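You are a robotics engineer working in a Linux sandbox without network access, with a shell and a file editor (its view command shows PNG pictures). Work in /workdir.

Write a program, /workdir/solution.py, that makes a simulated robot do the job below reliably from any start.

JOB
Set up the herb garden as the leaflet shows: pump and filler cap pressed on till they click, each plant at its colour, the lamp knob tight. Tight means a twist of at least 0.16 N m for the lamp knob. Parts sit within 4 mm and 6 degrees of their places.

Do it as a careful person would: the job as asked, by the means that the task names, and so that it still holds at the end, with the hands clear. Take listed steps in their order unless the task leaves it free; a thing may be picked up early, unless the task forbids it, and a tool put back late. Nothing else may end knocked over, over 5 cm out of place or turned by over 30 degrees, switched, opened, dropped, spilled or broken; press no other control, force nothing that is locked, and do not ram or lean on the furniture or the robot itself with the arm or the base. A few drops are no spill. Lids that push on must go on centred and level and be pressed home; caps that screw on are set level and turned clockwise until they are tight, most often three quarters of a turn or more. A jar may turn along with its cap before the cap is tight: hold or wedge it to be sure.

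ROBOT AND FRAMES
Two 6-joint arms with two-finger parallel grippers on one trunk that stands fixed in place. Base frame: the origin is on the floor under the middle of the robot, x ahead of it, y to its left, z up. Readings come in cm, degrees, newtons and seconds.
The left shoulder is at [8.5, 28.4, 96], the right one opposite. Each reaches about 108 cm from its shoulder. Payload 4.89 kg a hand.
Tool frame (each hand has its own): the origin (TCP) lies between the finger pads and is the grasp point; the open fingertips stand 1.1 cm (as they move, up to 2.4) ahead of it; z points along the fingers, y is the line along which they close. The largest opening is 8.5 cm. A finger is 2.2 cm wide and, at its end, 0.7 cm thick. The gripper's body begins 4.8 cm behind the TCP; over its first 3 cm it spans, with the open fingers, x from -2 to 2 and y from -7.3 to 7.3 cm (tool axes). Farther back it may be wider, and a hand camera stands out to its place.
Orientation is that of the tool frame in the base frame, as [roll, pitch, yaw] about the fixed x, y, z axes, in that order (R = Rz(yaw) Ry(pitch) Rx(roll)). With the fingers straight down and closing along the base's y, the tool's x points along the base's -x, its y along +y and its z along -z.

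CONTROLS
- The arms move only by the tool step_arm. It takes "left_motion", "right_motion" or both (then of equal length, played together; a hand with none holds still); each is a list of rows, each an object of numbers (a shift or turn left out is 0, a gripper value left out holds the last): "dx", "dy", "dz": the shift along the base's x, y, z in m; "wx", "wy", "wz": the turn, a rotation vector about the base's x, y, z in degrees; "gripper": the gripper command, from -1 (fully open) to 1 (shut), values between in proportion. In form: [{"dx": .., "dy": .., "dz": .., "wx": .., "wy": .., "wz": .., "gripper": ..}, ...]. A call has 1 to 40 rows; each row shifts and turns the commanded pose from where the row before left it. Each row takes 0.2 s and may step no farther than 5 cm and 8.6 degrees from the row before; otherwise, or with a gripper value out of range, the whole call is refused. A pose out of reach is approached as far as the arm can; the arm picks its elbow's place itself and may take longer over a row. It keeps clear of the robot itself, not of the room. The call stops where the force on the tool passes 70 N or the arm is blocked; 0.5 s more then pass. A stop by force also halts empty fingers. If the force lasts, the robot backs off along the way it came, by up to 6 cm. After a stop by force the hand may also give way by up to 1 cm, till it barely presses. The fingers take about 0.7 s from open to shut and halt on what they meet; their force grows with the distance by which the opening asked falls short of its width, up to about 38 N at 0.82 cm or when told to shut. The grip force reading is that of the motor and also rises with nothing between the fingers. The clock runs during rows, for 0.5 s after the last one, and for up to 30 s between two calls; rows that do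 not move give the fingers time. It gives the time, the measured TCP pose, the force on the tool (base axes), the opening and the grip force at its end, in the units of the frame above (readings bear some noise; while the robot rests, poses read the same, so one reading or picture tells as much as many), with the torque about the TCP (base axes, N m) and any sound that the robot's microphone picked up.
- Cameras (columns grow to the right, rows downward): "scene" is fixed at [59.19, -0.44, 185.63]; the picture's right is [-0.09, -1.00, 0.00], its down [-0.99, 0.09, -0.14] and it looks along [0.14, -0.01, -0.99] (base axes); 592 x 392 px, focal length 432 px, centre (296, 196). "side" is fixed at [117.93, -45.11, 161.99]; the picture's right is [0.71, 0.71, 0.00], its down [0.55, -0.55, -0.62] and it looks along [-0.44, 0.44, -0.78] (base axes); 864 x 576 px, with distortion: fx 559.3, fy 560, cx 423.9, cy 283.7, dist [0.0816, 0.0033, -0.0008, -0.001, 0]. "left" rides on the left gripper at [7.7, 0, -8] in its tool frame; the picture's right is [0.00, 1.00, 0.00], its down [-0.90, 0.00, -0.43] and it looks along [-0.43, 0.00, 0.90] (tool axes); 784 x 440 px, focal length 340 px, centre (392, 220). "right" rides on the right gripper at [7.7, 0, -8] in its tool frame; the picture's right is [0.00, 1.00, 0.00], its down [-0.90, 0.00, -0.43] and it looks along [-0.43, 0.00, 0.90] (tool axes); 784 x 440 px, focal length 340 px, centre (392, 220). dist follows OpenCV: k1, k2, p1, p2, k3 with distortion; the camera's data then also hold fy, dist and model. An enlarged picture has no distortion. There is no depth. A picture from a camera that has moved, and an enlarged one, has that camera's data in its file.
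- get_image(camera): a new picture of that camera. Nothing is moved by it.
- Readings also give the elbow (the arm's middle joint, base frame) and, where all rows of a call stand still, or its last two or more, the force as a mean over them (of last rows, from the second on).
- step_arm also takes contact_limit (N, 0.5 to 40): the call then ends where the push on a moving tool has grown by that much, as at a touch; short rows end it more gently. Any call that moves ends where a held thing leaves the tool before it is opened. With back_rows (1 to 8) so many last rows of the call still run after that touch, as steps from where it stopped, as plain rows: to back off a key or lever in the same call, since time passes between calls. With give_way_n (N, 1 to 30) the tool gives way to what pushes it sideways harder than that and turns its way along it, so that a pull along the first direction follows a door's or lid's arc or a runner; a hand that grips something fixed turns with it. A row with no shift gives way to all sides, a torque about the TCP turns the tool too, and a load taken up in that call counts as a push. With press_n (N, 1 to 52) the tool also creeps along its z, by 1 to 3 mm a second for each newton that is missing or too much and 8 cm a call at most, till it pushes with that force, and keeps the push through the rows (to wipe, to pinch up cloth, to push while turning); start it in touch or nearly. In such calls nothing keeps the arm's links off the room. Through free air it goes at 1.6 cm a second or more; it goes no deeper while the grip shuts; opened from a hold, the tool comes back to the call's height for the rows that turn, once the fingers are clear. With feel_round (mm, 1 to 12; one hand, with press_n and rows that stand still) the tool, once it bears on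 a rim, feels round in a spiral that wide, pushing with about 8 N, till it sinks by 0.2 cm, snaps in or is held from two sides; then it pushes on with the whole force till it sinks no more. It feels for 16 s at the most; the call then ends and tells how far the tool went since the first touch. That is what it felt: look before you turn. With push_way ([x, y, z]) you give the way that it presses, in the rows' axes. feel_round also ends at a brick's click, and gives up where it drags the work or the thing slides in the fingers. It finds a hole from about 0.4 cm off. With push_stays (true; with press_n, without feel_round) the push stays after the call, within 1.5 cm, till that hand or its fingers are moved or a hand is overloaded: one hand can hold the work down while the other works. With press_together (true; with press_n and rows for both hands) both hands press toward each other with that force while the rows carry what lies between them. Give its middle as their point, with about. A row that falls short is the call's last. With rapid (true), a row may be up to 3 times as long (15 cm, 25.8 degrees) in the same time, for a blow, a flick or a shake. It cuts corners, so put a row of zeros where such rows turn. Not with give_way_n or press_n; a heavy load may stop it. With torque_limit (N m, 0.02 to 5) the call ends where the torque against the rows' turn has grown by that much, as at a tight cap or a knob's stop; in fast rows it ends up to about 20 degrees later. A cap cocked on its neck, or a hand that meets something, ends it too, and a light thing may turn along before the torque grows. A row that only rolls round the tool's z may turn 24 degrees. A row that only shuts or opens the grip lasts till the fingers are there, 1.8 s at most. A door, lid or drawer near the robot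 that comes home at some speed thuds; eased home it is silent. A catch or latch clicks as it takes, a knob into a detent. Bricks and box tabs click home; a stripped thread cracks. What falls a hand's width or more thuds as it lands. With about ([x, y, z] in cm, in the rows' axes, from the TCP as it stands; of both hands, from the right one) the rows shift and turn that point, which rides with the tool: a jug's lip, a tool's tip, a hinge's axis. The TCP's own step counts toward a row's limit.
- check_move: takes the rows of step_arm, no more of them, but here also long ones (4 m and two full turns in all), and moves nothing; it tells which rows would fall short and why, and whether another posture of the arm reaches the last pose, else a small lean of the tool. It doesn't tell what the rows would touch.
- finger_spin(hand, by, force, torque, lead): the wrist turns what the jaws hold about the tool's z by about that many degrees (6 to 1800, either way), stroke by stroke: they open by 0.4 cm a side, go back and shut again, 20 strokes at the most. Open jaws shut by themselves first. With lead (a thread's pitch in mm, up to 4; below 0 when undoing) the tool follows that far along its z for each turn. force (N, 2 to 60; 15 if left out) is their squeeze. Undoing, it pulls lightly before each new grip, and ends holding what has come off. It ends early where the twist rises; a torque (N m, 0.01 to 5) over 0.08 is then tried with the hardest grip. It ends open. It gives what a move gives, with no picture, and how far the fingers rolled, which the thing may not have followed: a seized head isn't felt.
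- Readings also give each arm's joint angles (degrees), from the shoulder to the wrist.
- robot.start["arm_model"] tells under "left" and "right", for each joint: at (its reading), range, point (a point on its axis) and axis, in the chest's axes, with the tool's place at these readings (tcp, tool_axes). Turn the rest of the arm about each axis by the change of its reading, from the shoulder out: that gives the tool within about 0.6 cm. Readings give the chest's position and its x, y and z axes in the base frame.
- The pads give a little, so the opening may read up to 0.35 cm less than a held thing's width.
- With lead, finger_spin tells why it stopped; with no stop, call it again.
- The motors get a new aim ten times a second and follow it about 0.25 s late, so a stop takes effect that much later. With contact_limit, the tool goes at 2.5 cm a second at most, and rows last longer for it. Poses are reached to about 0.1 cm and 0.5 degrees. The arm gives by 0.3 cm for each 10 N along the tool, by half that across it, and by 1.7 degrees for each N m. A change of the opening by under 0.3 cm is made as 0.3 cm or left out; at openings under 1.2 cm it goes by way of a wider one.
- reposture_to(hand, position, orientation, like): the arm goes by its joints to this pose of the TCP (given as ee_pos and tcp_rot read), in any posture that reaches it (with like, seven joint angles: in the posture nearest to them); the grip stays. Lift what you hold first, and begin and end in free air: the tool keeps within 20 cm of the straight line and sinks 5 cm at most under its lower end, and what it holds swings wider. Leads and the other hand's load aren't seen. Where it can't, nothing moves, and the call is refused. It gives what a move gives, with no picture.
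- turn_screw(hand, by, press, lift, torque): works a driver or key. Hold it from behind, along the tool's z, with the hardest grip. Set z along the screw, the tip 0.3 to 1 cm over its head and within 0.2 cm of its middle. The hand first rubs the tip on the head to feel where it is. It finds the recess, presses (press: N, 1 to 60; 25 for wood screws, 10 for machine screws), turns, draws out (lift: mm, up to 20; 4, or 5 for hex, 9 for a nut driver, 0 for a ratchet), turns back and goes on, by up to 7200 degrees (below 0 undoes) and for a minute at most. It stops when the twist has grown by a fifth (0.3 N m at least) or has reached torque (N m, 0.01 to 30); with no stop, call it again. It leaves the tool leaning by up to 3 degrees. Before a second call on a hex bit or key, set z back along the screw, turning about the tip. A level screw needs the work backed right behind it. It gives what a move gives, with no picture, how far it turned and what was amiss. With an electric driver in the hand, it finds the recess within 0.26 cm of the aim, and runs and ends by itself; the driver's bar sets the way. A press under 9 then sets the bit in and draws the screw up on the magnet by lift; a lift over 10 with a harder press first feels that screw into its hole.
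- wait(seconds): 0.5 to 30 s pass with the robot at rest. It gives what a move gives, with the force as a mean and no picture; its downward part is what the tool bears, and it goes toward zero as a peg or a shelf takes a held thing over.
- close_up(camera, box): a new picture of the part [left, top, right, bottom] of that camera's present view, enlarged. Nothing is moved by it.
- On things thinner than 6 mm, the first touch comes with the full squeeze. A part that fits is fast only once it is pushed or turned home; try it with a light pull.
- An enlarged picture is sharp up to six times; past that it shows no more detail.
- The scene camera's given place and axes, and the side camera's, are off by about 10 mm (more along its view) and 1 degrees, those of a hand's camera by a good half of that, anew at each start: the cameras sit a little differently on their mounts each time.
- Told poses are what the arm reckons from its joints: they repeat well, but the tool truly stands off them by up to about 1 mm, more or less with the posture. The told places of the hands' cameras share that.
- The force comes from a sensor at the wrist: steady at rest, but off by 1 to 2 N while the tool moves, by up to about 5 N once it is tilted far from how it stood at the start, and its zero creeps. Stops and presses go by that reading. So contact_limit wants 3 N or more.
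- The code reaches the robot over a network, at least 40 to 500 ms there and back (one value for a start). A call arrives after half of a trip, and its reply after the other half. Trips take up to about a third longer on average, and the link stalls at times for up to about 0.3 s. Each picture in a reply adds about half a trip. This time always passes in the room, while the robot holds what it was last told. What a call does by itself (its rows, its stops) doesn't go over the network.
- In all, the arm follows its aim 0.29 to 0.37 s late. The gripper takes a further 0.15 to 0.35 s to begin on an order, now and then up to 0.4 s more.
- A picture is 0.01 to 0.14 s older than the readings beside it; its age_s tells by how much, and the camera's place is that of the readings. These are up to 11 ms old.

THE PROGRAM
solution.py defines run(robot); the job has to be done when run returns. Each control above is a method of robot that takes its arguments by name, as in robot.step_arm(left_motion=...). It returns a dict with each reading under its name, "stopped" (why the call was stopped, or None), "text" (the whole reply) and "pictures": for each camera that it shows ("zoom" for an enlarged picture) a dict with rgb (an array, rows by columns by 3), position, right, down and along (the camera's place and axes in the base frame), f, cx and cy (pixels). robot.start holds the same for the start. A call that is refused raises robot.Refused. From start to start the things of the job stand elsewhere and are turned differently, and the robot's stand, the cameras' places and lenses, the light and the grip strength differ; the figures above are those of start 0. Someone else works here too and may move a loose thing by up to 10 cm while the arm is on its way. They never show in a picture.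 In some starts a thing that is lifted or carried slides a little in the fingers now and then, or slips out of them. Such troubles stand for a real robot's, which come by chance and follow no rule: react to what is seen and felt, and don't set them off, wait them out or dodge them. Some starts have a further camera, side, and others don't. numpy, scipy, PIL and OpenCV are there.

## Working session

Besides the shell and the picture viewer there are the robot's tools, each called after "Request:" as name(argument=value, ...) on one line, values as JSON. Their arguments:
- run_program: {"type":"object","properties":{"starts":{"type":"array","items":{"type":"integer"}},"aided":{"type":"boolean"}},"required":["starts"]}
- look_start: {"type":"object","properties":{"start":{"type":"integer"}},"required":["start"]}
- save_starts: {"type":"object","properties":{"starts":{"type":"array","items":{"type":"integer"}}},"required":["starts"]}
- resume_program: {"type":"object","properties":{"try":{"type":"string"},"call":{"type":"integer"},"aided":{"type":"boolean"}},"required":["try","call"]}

Start 0 reads:
t: 0.0
left_ee_pos: [64.58, 39.03, 106.37]
left_tcp_rot: [-180.0, 0.0, -180.0]
left_wrist_force: [0.0, 0.0, 0.0]
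left_wrist_torque: [0.0, 0.0, 0.0]
left_width: 8.53
left_grip_force: 0.0
left_joint angles: [-10.3, 11.6, 0.0, 88.7, 100.3, 90.0, -10.3]
left_elbow: [14.51, 42.79, 137.61]
right_ee_pos: [53.99, -15.09, 100.14]
right_tcp_rot: [-180.0, 0.0, 180.0]
right_wrist_force: [0.0, 0.0, 0.0]
right_wrist_torque: [0.0, 0.0, 0.0]
right_width: 8.53
right_grip_force: 0.0
right_joint angles: [15.2, 9.0, 0.0, 101.4, 110.3, 90.0, 15.2]
right_elbow: [12.21, -39.61, 138.01]
chest position: [0.0, 0.01, 96.01]
chest axes: [[1.0, 0.0, 0.0], [0.0, 1.0, 0.0], [0.0, 0.0, 1.0]]
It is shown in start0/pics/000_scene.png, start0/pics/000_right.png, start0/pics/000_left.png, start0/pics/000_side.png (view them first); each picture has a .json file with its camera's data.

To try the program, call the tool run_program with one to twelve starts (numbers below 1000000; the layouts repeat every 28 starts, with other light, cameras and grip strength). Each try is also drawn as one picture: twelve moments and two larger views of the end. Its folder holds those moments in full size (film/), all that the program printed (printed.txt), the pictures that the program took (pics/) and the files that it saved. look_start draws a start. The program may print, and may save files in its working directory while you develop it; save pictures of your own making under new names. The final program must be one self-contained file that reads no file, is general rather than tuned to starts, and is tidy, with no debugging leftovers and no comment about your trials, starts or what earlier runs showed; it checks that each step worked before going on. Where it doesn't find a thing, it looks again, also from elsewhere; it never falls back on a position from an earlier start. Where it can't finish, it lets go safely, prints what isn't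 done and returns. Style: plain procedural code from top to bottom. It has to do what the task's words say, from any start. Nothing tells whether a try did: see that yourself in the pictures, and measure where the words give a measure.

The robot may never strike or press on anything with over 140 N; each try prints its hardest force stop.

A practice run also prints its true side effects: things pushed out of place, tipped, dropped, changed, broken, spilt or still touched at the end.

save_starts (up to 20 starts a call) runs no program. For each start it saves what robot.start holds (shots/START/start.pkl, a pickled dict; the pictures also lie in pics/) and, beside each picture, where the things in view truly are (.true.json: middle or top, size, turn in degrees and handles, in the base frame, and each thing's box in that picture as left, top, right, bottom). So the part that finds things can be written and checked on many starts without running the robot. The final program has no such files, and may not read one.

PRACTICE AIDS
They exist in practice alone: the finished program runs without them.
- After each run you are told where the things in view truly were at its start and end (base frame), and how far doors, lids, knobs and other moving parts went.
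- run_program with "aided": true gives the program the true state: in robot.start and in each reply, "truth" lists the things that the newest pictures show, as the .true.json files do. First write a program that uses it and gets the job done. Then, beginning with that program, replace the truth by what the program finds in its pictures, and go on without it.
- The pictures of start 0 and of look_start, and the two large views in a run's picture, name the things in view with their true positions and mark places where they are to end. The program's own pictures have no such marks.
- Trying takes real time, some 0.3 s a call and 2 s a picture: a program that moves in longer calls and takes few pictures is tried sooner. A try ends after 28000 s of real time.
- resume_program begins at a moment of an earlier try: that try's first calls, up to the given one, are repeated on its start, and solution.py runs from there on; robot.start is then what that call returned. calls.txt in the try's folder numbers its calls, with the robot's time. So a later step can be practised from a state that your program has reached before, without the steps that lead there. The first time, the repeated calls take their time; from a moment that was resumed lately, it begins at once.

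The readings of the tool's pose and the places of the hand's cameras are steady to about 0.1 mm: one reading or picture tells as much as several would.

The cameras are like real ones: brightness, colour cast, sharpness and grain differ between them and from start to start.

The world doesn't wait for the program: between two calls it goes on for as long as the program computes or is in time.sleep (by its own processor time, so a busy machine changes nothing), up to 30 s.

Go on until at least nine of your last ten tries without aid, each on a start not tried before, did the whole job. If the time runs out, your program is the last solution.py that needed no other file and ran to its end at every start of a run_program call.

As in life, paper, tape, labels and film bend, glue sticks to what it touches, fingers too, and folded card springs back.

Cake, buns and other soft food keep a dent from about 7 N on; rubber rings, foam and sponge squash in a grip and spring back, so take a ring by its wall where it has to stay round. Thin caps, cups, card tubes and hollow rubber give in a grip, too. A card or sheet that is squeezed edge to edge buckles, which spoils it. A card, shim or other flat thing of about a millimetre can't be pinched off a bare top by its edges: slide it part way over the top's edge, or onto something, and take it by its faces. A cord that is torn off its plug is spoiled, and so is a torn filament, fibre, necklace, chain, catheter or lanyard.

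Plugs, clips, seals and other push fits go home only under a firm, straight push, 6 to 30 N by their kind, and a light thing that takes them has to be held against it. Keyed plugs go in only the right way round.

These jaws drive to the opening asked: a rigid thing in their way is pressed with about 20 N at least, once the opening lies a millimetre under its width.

```bash
cd /workdir; ls -laR . | head -60; cat start0/pics/*.json; nproc; free -g; python3 -c "import cv2, numpy, scipy; print(cv2.__version__, numpy.__version__, scipy.__version__)"; python3 --version
```

```text
.:
total 16
drwxr-xr-x  4 agent agent 4096 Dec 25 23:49 .
drwxr-xr-x 22 root  root  4096 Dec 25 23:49 ..
drwxr-xr-x  2 agent agent 4096 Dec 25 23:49 pics
drwxr-xr-x  3 agent agent 4096 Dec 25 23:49 start0

./pics:
total 8
drwxr-xr-x 2 agent agent 4096 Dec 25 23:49 .
drwxr-xr-x 4 agent agent 4096 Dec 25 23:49 ..

./start0:
total 12
drwxr-xr-x 3 agent agent 4096 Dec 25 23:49 .
drwxr-xr-x 4 agent agent 4096 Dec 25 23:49 ..
drwxr-xr-x 2 agent agent 4096 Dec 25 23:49 pics

./start0/pics:
total 1936
drwxr-xr-x 2 agent agent   4096 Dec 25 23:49 .
drwxr-xr-x 3 agent agent   4096 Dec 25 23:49 ..
-rw-r--r-- 1 agent agent    191 Jan  1  1970 000_left.json
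-rw-r--r-- 1 agent agent 463864 Jan  1  1970 000_left.png
-rw-r--r-- 1 agent agent    190 Jan  1  1970 000_right.json
-rw-r--r-- 1 agent agent 433639 Jan  1  1970 000_right.png
-rw-r--r-- 1 agent agent    196 Jan  1  1970 000_scene.json
-rw-r--r-- 1 agent agent 321193 Jan  1  1970 000_scene.png
-rw-r--r-- 1 agent agent    275 Jan  1  1970 000_side.json
-rw-r--r-- 1 agent agent 731748 Jan  1  1970 000_side.png
{"position": [56.9, 39.02, 114.49], "right": [0.0027, 1.0, 0.0007], "down": [0.903, -0.0026, 0.4296], "along": [0.4296, -0.0005, -0.903], "f": 339.5, "cx": 392.0, "cy": 220.0, "age_s": 0.052}{"position": [46.29, -15.18, 108.17], "right": [0.0023, 1.0, 0.0], "down": [0.903, -0.0021, 0.4297], "along": [0.4297, -0.0009, -0.903], "f": 339.5, "cx": 392.0, "cy": 220.0, "age_s": 0.039}{"position": [59.19, -0.44, 185.63], "right": [-0.092, -0.9958, 0.0], "down": [-0.9856, 0.0911, -0.1425], "along": [0.1419, -0.0131, -0.9898], "f": 431.5, "cx": 296.0, "cy": 196.0, "age_s": 0.061}{"position": [117.93, -45.11, 161.99], "right": [0.7065, 0.7077, 0.0], "down": [0.5542, -0.5532, -0.6219], "along": [-0.4402, 0.4394, -0.7831], "f": 559.3, "cx": 423.9, "cy": 283.7, "fy": 560.0, "dist": [0.0816, 0.0033, -0.0008, -0.001, 0], "model": "radial", "age_s": 0.089}2
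               total        used        free      shared  buff/cache   available
Mem:               3           0           3           0           0           3
Swap:              0           0           0
4.12.0 2.3.5 1.16.1
Python 3.13.15
```

View /workdir/start0/pics/000_scene.png

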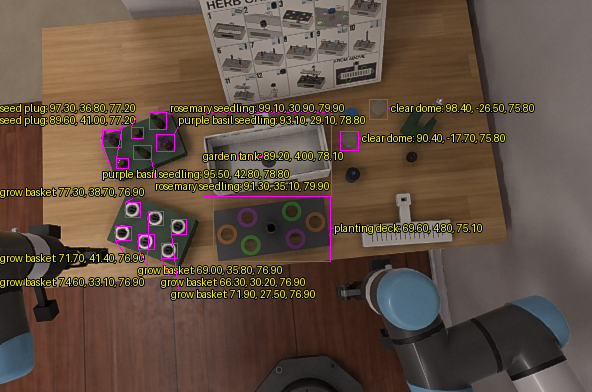

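View /workdir/start0/pics/000_right.png

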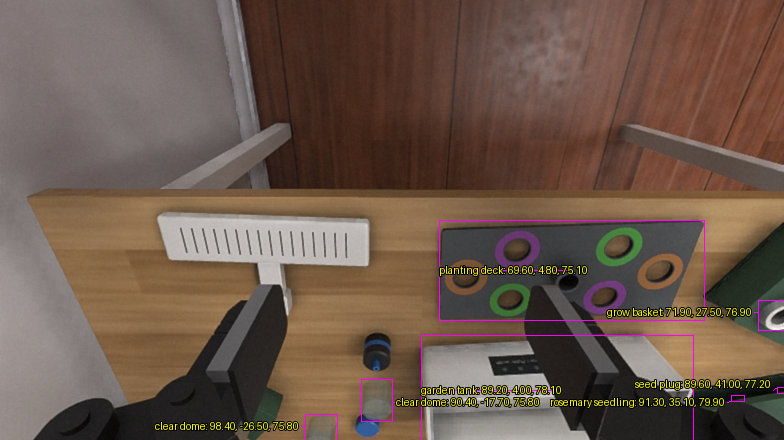

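View /workdir/start0/pics/000_left.png

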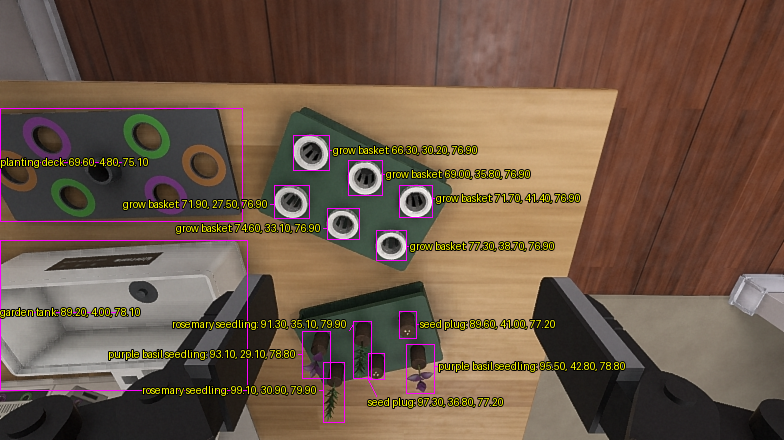

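View /workdir/start0/pics/000_side.png

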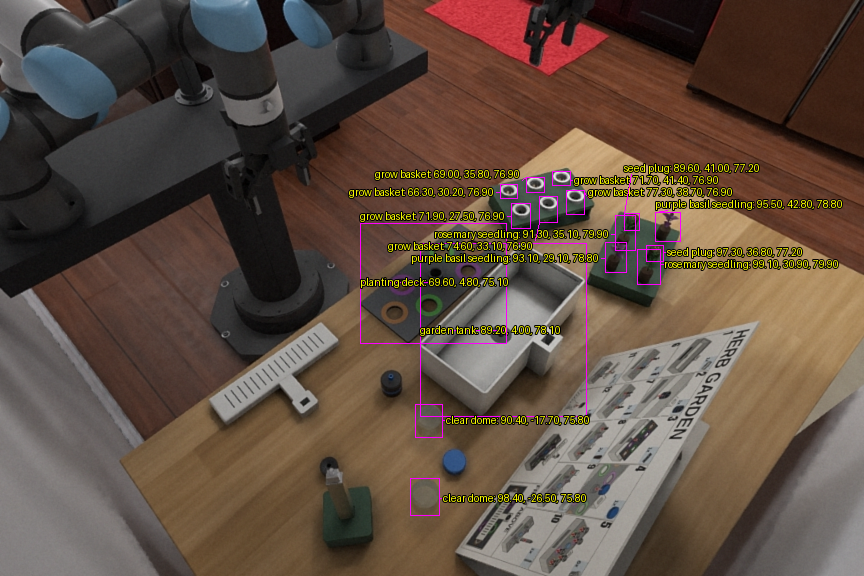

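Request:
save_starts(starts=[0,1,2,3,4,5,6,7,8,9,10,11,12,13])

```text
shots/0: start.pkl, pics/000_scene.true.json, pics/000_right.true.json, pics/000_left.true.json, pics/000_side.true.json
shots/1: start.pkl, pics/000_scene.true.json, pics/000_right.true.json, pics/000_left.true.json, pics/000_side.true.json
shots/2: start.pkl, pics/000_scene.true.json, pics/000_right.true.json, pics/000_left.true.json, pics/000_side.true.json
shots/3: start.pkl, pics/000_scene.true.json, pics/000_right.true.json, pics/000_left.true.json, pics/000_side.true.json
shots/4: start.pkl, pics/000_scene.true.json, pics/000_right.true.json, pics/000_left.true.json, pics/000_side.true.json
shots/5: start.pkl, pics/000_scene.true.json, pics/000_right.true.json, pics/000_left.true.json, pics/000_side.true.json
shots/6: start.pkl, pics/000_scene.true.json, pics/000_right.true.json, pics/000_left.true.json, pics/000_side.true.json
shots/7: start.pkl, pics/000_scene.true.json, pics/000_right.true.json, pics/000_left.true.json, pics/000_side.true.json
shots/8: start.pkl, pics/000_scene.true.json, pics/000_right.true.json, pics/000_left.true.json, pics/000_side.true.json
shots/9: start.pkl, pics/000_scene.true.json, pics/000_right.true.json, pics/000_left.true.json, pics/000_side.true.json
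shots/10: start.pkl, pics/000_scene.true.json, pics/000_right.true.json, pics/000_left.true.json, pics/000_side.true.json
shots/11: start.pkl, pics/000_scene.true.json, pics/000_right.true.json, pics/000_left.true.json, pics/000_side.true.json
shots/12: start.pkl, pics/000_scene.true.json, pics/000_right.true.json, pics/000_left.true.json, pics/000_side.true.json
shots/13: start.pkl, pics/000_scene.true.json, pics/000_right.true.json, pics/000_left.true.json, pics/000_side.true.json
```

```bash
cd /workdir; cat > solution.py <<'EOF'
import pickle
def run(robot):
    s = robot.start
    for k,v in s.items():
        if k!='pictures': print(k, v)
    r = robot.close_up(camera="scene", box=[200,0,400,110])
    print(r['text'])
    r = robot.close_up(camera="scene", box=[200,0,300,66])
    r = robot.close_up(camera="scene", box=[290,0,390,66])
    r = robot.close_up(camera="scene", box=[200,45,300,111])
    r = robot.close_up(camera="scene", box=[290,45,390,111])
    r = robot.close_up(camera="scene", box=[190,105,345,205])
    r = robot.close_up(camera="scene", box=[320,90,470,190])
    r = robot.close_up(camera="side", box=[400,230,600,430])
    r = robot.close_up(camera="side", box=[300,420,480,560])
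    r = robot.close_up(camera="side", box=[200,310,420,440])
    r = robot.close_up(camera="side", box=[480,150,700,320])
    print([m for m in dir(robot) if not m.startswith('_')])
EOF
```

```text
(no output)
```

Request:
run_program(starts=[0], aided=true)

```text
start 0: the program ran to its end; ended at 1 s after 11 calls; force stops 0; side effects: none; picture: runs/002_start0/film.png
truly, at the start (base frame, cm): garden tank middle [89.2, 4.0, 78.1], turned -85.0 degrees; planting deck middle [69.6, 4.8, 75.1], turned -88.0 degrees; grow basket middle [71.7, 41.4, 76.9], turned -116.0 degrees; purple basil seedling middle [95.5, 42.8, 78.8], turned -73.0 degrees; grow basket middle [69.0, 35.8, 76.9], turned -116.0 degrees; purple basil seedling middle [93.1, 29.1, 78.8], turned -23.0 degrees; grow basket middle [66.3, 30.2, 76.9], turned -116.0 degrees; rosemary seedling middle [99.1, 30.9, 79.9], turned 27.0 degrees; grow basket middle [77.3, 38.7, 76.9], turned -116.0 degrees; rosemary seedling middle [91.3, 35.1, 79.9], turned 77.0 degrees; grow basket middle [74.6, 33.1, 76.9], turned -116.0 degrees; seed plug middle [89.6, 41.0, 77.2], turned 127.0 degrees; grow basket middle [71.9, 27.5, 76.9], turned -116.0 degrees; seed plug middle [97.3, 36.8, 77.2], turned 177.0 degrees; clear dome middle [90.4, -17.7, 75.8], turned -64.0 degrees; clear dome middle [98.4, -26.5, 75.8], turned -104.0 degrees
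truly, at the end (base frame, cm): garden tank middle [89.2, 4.0, 78.1], turned -85.0 degrees; planting deck middle [69.6, 4.8, 75.1], turned -88.0 degrees; grow basket middle [71.7, 41.4, 76.9], turned -116.0 degrees; purple basil seedling middle [95.5, 42.8, 78.8], turned -73.0 degrees; grow basket middle [69.0, 35.8, 76.9], turned -116.0 degrees; purple basil seedling middle [93.1, 29.1, 78.8], turned -23.0 degrees; grow basket middle [66.3, 30.2, 76.9], turned -116.0 degrees; rosemary seedling middle [99.1, 30.9, 79.9], turned 27.0 degrees; grow basket middle [77.3, 38.7, 76.9], turned -116.0 degrees; rosemary seedling middle [91.3, 35.1, 79.9], turned 77.0 degrees; grow basket middle [74.6, 33.1, 76.9], turned -116.0 degrees; seed plug middle [89.6, 41.0, 77.2], turned 127.0 degrees; grow basket middle [71.9, 27.5, 76.9], turned -116.0 degrees; seed plug middle [97.3, 36.8, 77.2], turned 177.0 degrees; clear dome middle [90.4, -17.7, 75.8], turned -64.0 degrees; clear dome middle [98.4, -26.5, 75.8], turned -104.0 degrees
e': [77.3, 38.7, 76.9], 'size': [3.6, 3.4, 4.8], 'yaw': -116.0, 'tilt': 0, 'foot_top_z': [74.5, 79.3]}, {'name': 'rosemary seedling', 'centre': [91.3, 35.1, 79.9], 'size': [2.2, 2.2, 11.0], 'yaw': 77.0, 'tilt': 0, 'foot_top_z': [74.4, 85.4]}, {'name': 'grow basket', 'centre': [74.6, 33.1, 76.9], 'size': [3.6, 3.4, 4.8], 'yaw': -116.0, 'tilt': 0, 'foot_top_z': [74.5, 79.3]}, {'name': 'seed plug', 'centre': [89.6, 41.0, 77.2], 'size': [2.2, 2.2, 5.7], 'yaw': 127.0, 'tilt': 0, 'foot_top_z': [74.4, 80.1]}, {'name': 'grow basket', 'centre': [71.9, 27.5, 76.9], 'size': [3.6, 3.4, 4.8], 'yaw': -116.0, 'tilt': 0, 'foot_top_z': [74.5, 79.3]}, {'name': 'seed plug', 'centre': [97.3, 36.8, 77.2], 'size': [2.2, 2.2, 5.7], 'yaw': 177.0, 'tilt': 0, 'foot_top_z':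 [74.4, 80.1]}, {'name': 'clear dome', 'centre': [90.4, -17.7, 75.8], 'size': [4.4, 4.4, 3.7], 'yaw': -64.0, 'tilt': 0, 'foot_top_z': [74.0, 77.7]}, {'name': 'clear dome', 'centre': [98.4, -26.5, 75.8], 'size': [4.4, 4.4, 3.7], 'yaw': -104.0, 'tilt': 0, 'foot_top_z': [74.0, 77.7]}]
arm_model {'left': {'at': [-10.3, 11.62, 0.0, 88.74, 100.33, 90.01, -10.33], 'range': [[-170.0, 170.0], [-95.0, 112.0], [0.0, 0.0], [2.0, 164.0], [-66.0, 273.0], [-170.0, 170.0], [-175.0, 175.0]], 'point': [[6.0, 42.0, 0.0], [8.47, 28.42, 0.0], [8.47, 28.42, 0.0], [14.55, 42.84, 41.63], [52.49, 49.74, 34.58], [54.76, 37.24, 34.58], [64.59, 39.03, 24.58]], 'axis': [[0.0, 0.0, -1.0], [-0.1789, 0.9839, 0.0], [0.0, 0.0, 0.0], [-0.1789, 0.9839, 0.0], [0.1789, -0.9839, 0.0], [0.9839, 0.1789, -0.0004], [0.0004, 0.0, 1.0]], 'slides': [False, False, False, False, False, False, False], 'tcp': [64.59, 39.03, 10.37], 'tool_axes': [[-1.0, 0.0005, 0.0004], [0.0005, 1.0, 0.0], [-0.0004, 0.0, -1.0]]}, 'right': {'at': [15.19, 8.97, 0.0, 101.38, 110.34, 90.01, 15.21], 'range': [[-170.0, 170.0], [-95.0, 112.0], [0.0, 0.0], [2.0, 164.0], [-66.0, 273.0], [-170.0, 170.0], [-175.0, 175.0]], 'point': [[6.0, -42.0, 0.0], [2.39, -28.68, 0.0], [2.39, -28.68, 0.0], [12.21, -39.59, 41.98], [47.68, -29.96, 28.35], [44.36, -17.7, 28.35], [54.0, -15.09, 18.34]], 'axis': [[0.0, 0.0, 1.0], [-0.262, 0.9651, 0.0], [0.0, 0.0, 0.0], [-0.262, 0.9651, 0.0], [0.262, -0.9651, 0.0], [-0.9651, -0.262, 0.0003], [-0.0002, -0.0002, -1.0]], 'slides': [False, False, False, False, False, False, False], 'tcp': [54.0, -15.09, 4.14], 'tool_axes': [[-1.0, 0.0003, 0.0002], [0.0003, 1.0, -0.0002], [-0.0002, -0.0002, -1.0]]}}
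2.96 times; it has an f, cx and cy of its own
['Refused', 'start']
```

```bash
cd /workdir; ls -R runs | head -60; cat runs/002_start0/printed.txt | cut -c1-1500; cat shots/0/pics/000_scene.true.json
```

```text
runs:
002_start0

runs/002_start0:
calls.txt
film
film.png
pics
printed.txt
solution.py

runs/002_start0/film:
00_0s.png
01_0s.png
02_0s.png
03_0s.png
04_0s.png
05_0s.png
06_1s.png
07_1s.png
08_1s.png
09_1s.png
10_1s.png
11_1s.png

runs/002_start0/pics:
000_left.json
000_left.png
000_right.json
000_right.png
000_scene.json
000_scene.png
000_side.json
000_side.png
001_zoom.json
001_zoom.png
002_zoom.json
002_zoom.png
003_zoom.json
003_zoom.png
004_zoom.json
004_zoom.png
005_zoom.json
005_zoom.png
006_zoom.json
006_zoom.png
007_zoom.json
007_zoom.png
008_zoom.json
008_zoom.png
009_zoom.json
009_zoom.png
010_zoom.json
010_zoom.png
011_zoom.json
011_zoom.png
stopped None
text t: 0.0
left_ee_pos: [64.58, 39.03, 106.37]
left_tcp_rot: [-180.0, 0.0, -180.0]
left_wrist_force: [0.0, 0.0, 0.0]
left_wrist_torque: [0.0, 0.0, 0.0]
left_width: 8.53
left_grip_force: 0.0
left_joint angles: [-10.3, 11.6, 0.0, 88.7, 100.3, 90.0, -10.3]
left_elbow: [14.51, 42.79, 137.61]
right_ee_pos: [53.99, -15.09, 100.14]
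right_tcp_rot: [-180.0, 0.0, 180.0]
right_wrist_force: [0.0, 0.0, 0.0]
right_wrist_torque: [0.0, 0.0, 0.0]
right_width: 8.53
right_grip_force: 0.0
right_joint angles: [15.2, 9.0, 0.0, 101.4, 110.3, 90.0, 15.2]
right_elbow: [12.21, -39.61, 138.01]
chest position: [0.0, 0.01, 96.01]
chest axes: [[1.0, 0.0, 0.0], [0.0, 1.0, 0.0], [0.0, 0.0, 1.0]]
t 0.0
left_ee_pos [64.58, 39.03, 106.37]
left_tcp_rot [-180.0, 0.0, -180.0]
left_wrist_force [0.0, 0.0, 0.0]
left_wrist_torque [0.0, 0.0, 0.0]
left_width 8.53
left_grip_force 0.0
left_joint angles [-10.3, 11.6, 0.0, 88.7, 100.3, 90.0, -10.3]
left_elbow [14.51, 42.79, 137.61]
right_ee_pos [53.99, -15.09, 100.14]
right_tcp_rot [-180.0, 0.0, 180.0]
right_wrist_force [0.0, 0.0, 0.0]
right_wrist_torque [0.0, 0.0, 0.0]
right_width 8.53
right_grip_force 0.0
right_joint angles [15.2, 9.0, 0.0, 101.4, 110.3, 90.0, 15.2]
right_elbow [12.21, -39.61, 138.01]
chest position [0.0, 0.01, 96.01]
chest axes [[1.0, 0.0, 0.0], [0.0, 1.0, 0.0], [0.0, 0.0, 1.0]]
truth [{'name': 'garden tank', 'centre': [89.2, 4.0, 78.1], 'size': [30.0, 17.4, 8.3], 'yaw': -85.0, 'tilt': 0, 'foot_top_z': [74.0, 82.3]}, {'name': 'planting deck', 'centre': [69.6, 4.8, 75.1], 'size': [29.0, 13.0, 2.2], 'yaw': -88.0, 'tilt': 0, 'foot_top_z': [74.0, 76.2]}, {'name': 'grow basket', 'centre': [71.7, 41.4, 76.9], 'size': [3.6, 3.4, 4.8], 'yaw': -116.0, 'tilt': 0, 'foot_top_z': [74.5, 79.3]}, {'name': 'purple basil seedling', 'centre': [95.5, 42.8, 78.8], 'size': [3.9, 3.3, 8.8], 'yaw': -73.0, 'tilt': 0, 'foot_top_z': [74.4, 83.2]}, {'name': 'grow basket', 'centre': [69.0, 35.8, 76.9], 'size': [3.6, 3.4, 4.8], 'yaw': -116.0, 'tilt': 0, 'foot_top_z': [74.5, 79.3]}, {'name': 'purple basil seedling', 'centre': [93.1, 29.1, 78.8], 'size': [3.9, 3.3, 8.8], 'yaw': -23.0, 'tilt': 0, 'foot_top_z':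 [74.4, 83.2]}, {'name': 'grow basket', 'centre': [66.3, 30.2, 76.9], 'size': [3.6, 3.4, 4.8], 'yaw': -116.0, 'tilt': 0, 'foot_top_z': [74.5, 79.3]}, {'name': 'rosemary seedling', 'centre': [99.1, 30.9, 79.9], 'size': [2.2, 2.2, 11.0], 'yaw': 27.0, 'tilt': 0, 'foot_top_z': [74.4, 85.4]}, {'name': 'grow basket', 'centre': [77.3, 38.7, 76.9], 'size': [3.6, 3.4, 4.8], 'yaw': -116.0, 'tilt': 0, 'foot_top_z': [74.5, 79.3]}, {'name': 'rosemary seedling', 'centre': [91.3, 35.1, 79.9], 'size': [2.2, 2.2, 11.0], 'yaw': 77.0, 'tilt': 0, 'foot_top_z': [74.4, 85.4]}, {'name': 'grow basket', 'centre': [74.6, 33.1, 76.9], 'size': [3.6, 3.4, 4.8], 'yaw': -116.0, 'tilt': 0, 'foot_top_z': [74.
arm_model {'left': {'at': [-10.3, 11.62, 0.0, 88.74, 100.33, 90.01, -10.33], 'range': [[-170.0, 170.0], [-95.0, 112.0], [0.0, 0.0], [2.0, 164.0], [-66.0, 273.0], [-170.0, 170.0], [-175.0, 175.0]], 'point': [[6.0, 42.0, 0.0], [8.47, 28.42, 0.0], [8.47, 28.42, 0.0], [14.55, 42.84, 41.63], [52.49, 49.74, 34.58], [54.76, 37.24, 34.58], [64.59, 39.03, 24.58]], 'axis': [[0.0, 0.0, -1.0], [-0.1789, 0.9839, 0.0], [0.0, 0.0, 0.0], [-0.1789, 0.9839, 0.0], [0.1789, -0.9839, 0.0], [0.9839, 0.1789, -0.0004], [0.0004, 0.0, 1.0]], 'slides': [False, False, False, False, False, False, False], 'tcp': [64.59, 39.03, 10.37], 'tool_axes': [[-1.0, 0.0005, 0.0004], [0.0005, 1.0, 0.0], [-0.0004, 0.0, -1.0]]}, 'right': {'at': [15.19, 8.97, 0.0, 101.38, 110.34, 90.01, 15.21], 'range': [[-170.0, 170.0], [-95.0, 112.0], [0.0, 0.0], [2.0, 164.0], [-66.0, 273.0], [-170.0, 170.0], [-175.0, 175.0]], 'point': [[6.0, -42.0, 0.0], [2.39, -28.68, 0.0], [2.39, -28.68, 0.0], [12.21, -39.59, 41.98], [47.68, -29.96, 28.35], [44.36, -17.7, 28.35], [54.0, -15.09, 18.34]], 'axis': [[0.0, 0.0, 1.0], [-0.262, 0.9651, 0.0], [0.0, 0.0, 0.0], [-0.262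, 0.9651, 0.0], [0.262, -0.9651, 0.0], [-0.9651, -0.262, 0.0003], [-0.0002, -0.0002, -1.0]], 'slides': [False, False, False, False, False, False, False], 'tcp': [54.0, -15.09, 4.14], 'tool_axes': [[-1.0, 0.0003, 0.0002], [0.0003, 1.0, -0.0002], [-0.0002, -0.0002, -1.0]]}}
2.96 times; it has an f, cx and cy of its own
['Refused', 'start']
{"time_s": 0.0, "things": [{"name": "garden tank", "centre": [89.2, 4.0, 78.1], "size": [30.0, 17.4, 8.3], "yaw": -85.0, "tilt": 0, "foot_top_z": [74.0, 82.3], "box": [203, 112, 331, 196]}, {"name": "planting deck", "centre": [69.6, 4.8, 75.1], "size": [29.0, 13.0, 2.2], "yaw": -88.0, "tilt": 0, "foot_top_z": [74.0, 76.2], "box": [213, 196, 330, 261]}, {"name": "grow basket", "centre": [71.7, 41.4, 76.9], "size": [3.6, 3.4, 4.8], "yaw": -116.0, "tilt": 0, "foot_top_z": [74.5, 79.3], "box": [115, 226, 131, 240]}, {"name": "purple basil seedling", "centre": [95.5, 42.8, 78.8], "size": [3.9, 3.3, 8.8], "yaw": -73.0, "tilt": 0, "foot_top_z": [74.4, 83.2], "box": [102, 130, 121, 147]}, {"name": "grow basket", "centre": [69.0, 35.8, 76.9], "size": [3.6, 3.4, 4.8], "yaw": -116.0, "tilt": 0, "foot_top_z": [74.5, 79.3], "box": [138, 234, 154, 249]}, {"name": "purple basil seedling", "centre": [93.1, 29.1, 78.8], "size": [3.9, 3.3, 8.8], "yaw": -23.0, "tilt": 0, "foot_top_z": [74.4, 83.2], "box": [156, 134, 174, 151]}, {"name": "grow basket", "centre": [66.3, 30.2, 76.9], "size": [3.6, 3.4, 4.8], "yaw": -116.0, "tilt": 0, "foot_top_z": [74.5, 79.3], "box": [161, 243, 177, 258]}, {"name": "rosemary seedling", "centre": [99.1, 30.9, 79.9], "size": [2.2, 2.2, 11.0], "yaw": 27.0, "tilt": 0, "foot_top_z": [74.4, 85.4], "box": [149, 112, 166, 129]}, {"name": "grow basket", "centre": [77.3, 38.7, 76.9], "size": [3.6, 3.4, 4.8], "yaw": -116.0, "tilt": 0,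 "foot_top_z": [74.5, 79.3], "box": [125, 202, 140, 217]}, {"name": "rosemary seedling", "centre": [91.3, 35.1, 79.9], "size": [2.2, 2.2, 11.0], "yaw": 77.0, "tilt": 0, "foot_top_z": [74.4, 85.4], "box": [133, 145, 151, 159]}, {"name": "grow basket", "centre": [74.6, 33.1, 76.9], "size": [3.6, 3.4, 4.8], "yaw": -116.0, "tilt": 0, "foot_top_z": [74.5, 79.3], "box": [148, 211, 163, 225]}, {"name": "seed plug", "centre": [89.6, 41.0, 77.2], "size": [2.2, 2.2, 5.7], "yaw": 127.0, "tilt": 0, "foot_top_z": [74.4, 80.1], "box": [116, 158, 128, 168]}, {"name": "grow basket", "centre": [71.9, 27.5, 76.9], "size": [3.6, 3.4, 4.8], "yaw": -116.0, "tilt": 0, "foot_top_z": [74.5, 79.3], "box": [171, 219, 186, 234]}, {"name": "seed plug", "centre": [97.3, 36.8, 77.2], "size": [2.2, 2.2, 5.7], "yaw": 177.0, "tilt": 0, "foot_top_z": [74.4, 80.1], "box": [131, 127, 143, 138]}, {"name": "clear dome", "centre": [90.4, -17.7, 75.8], "size": [4.4, 4.4, 3.7], "yaw": -64.0, "tilt": 0, "foot_top_z": [74.0, 77.7], "box": [340, 131, 358, 150]}, {"name": "clear dome", "centre": [98.4, -26.5, 75.8], "size": [4.4, 4.4, 3.7], "yaw": -104.0, "tilt": 0, "foot_top_z": [74.0, 77.7], "box": [369, 99, 387, 119]}]}
```

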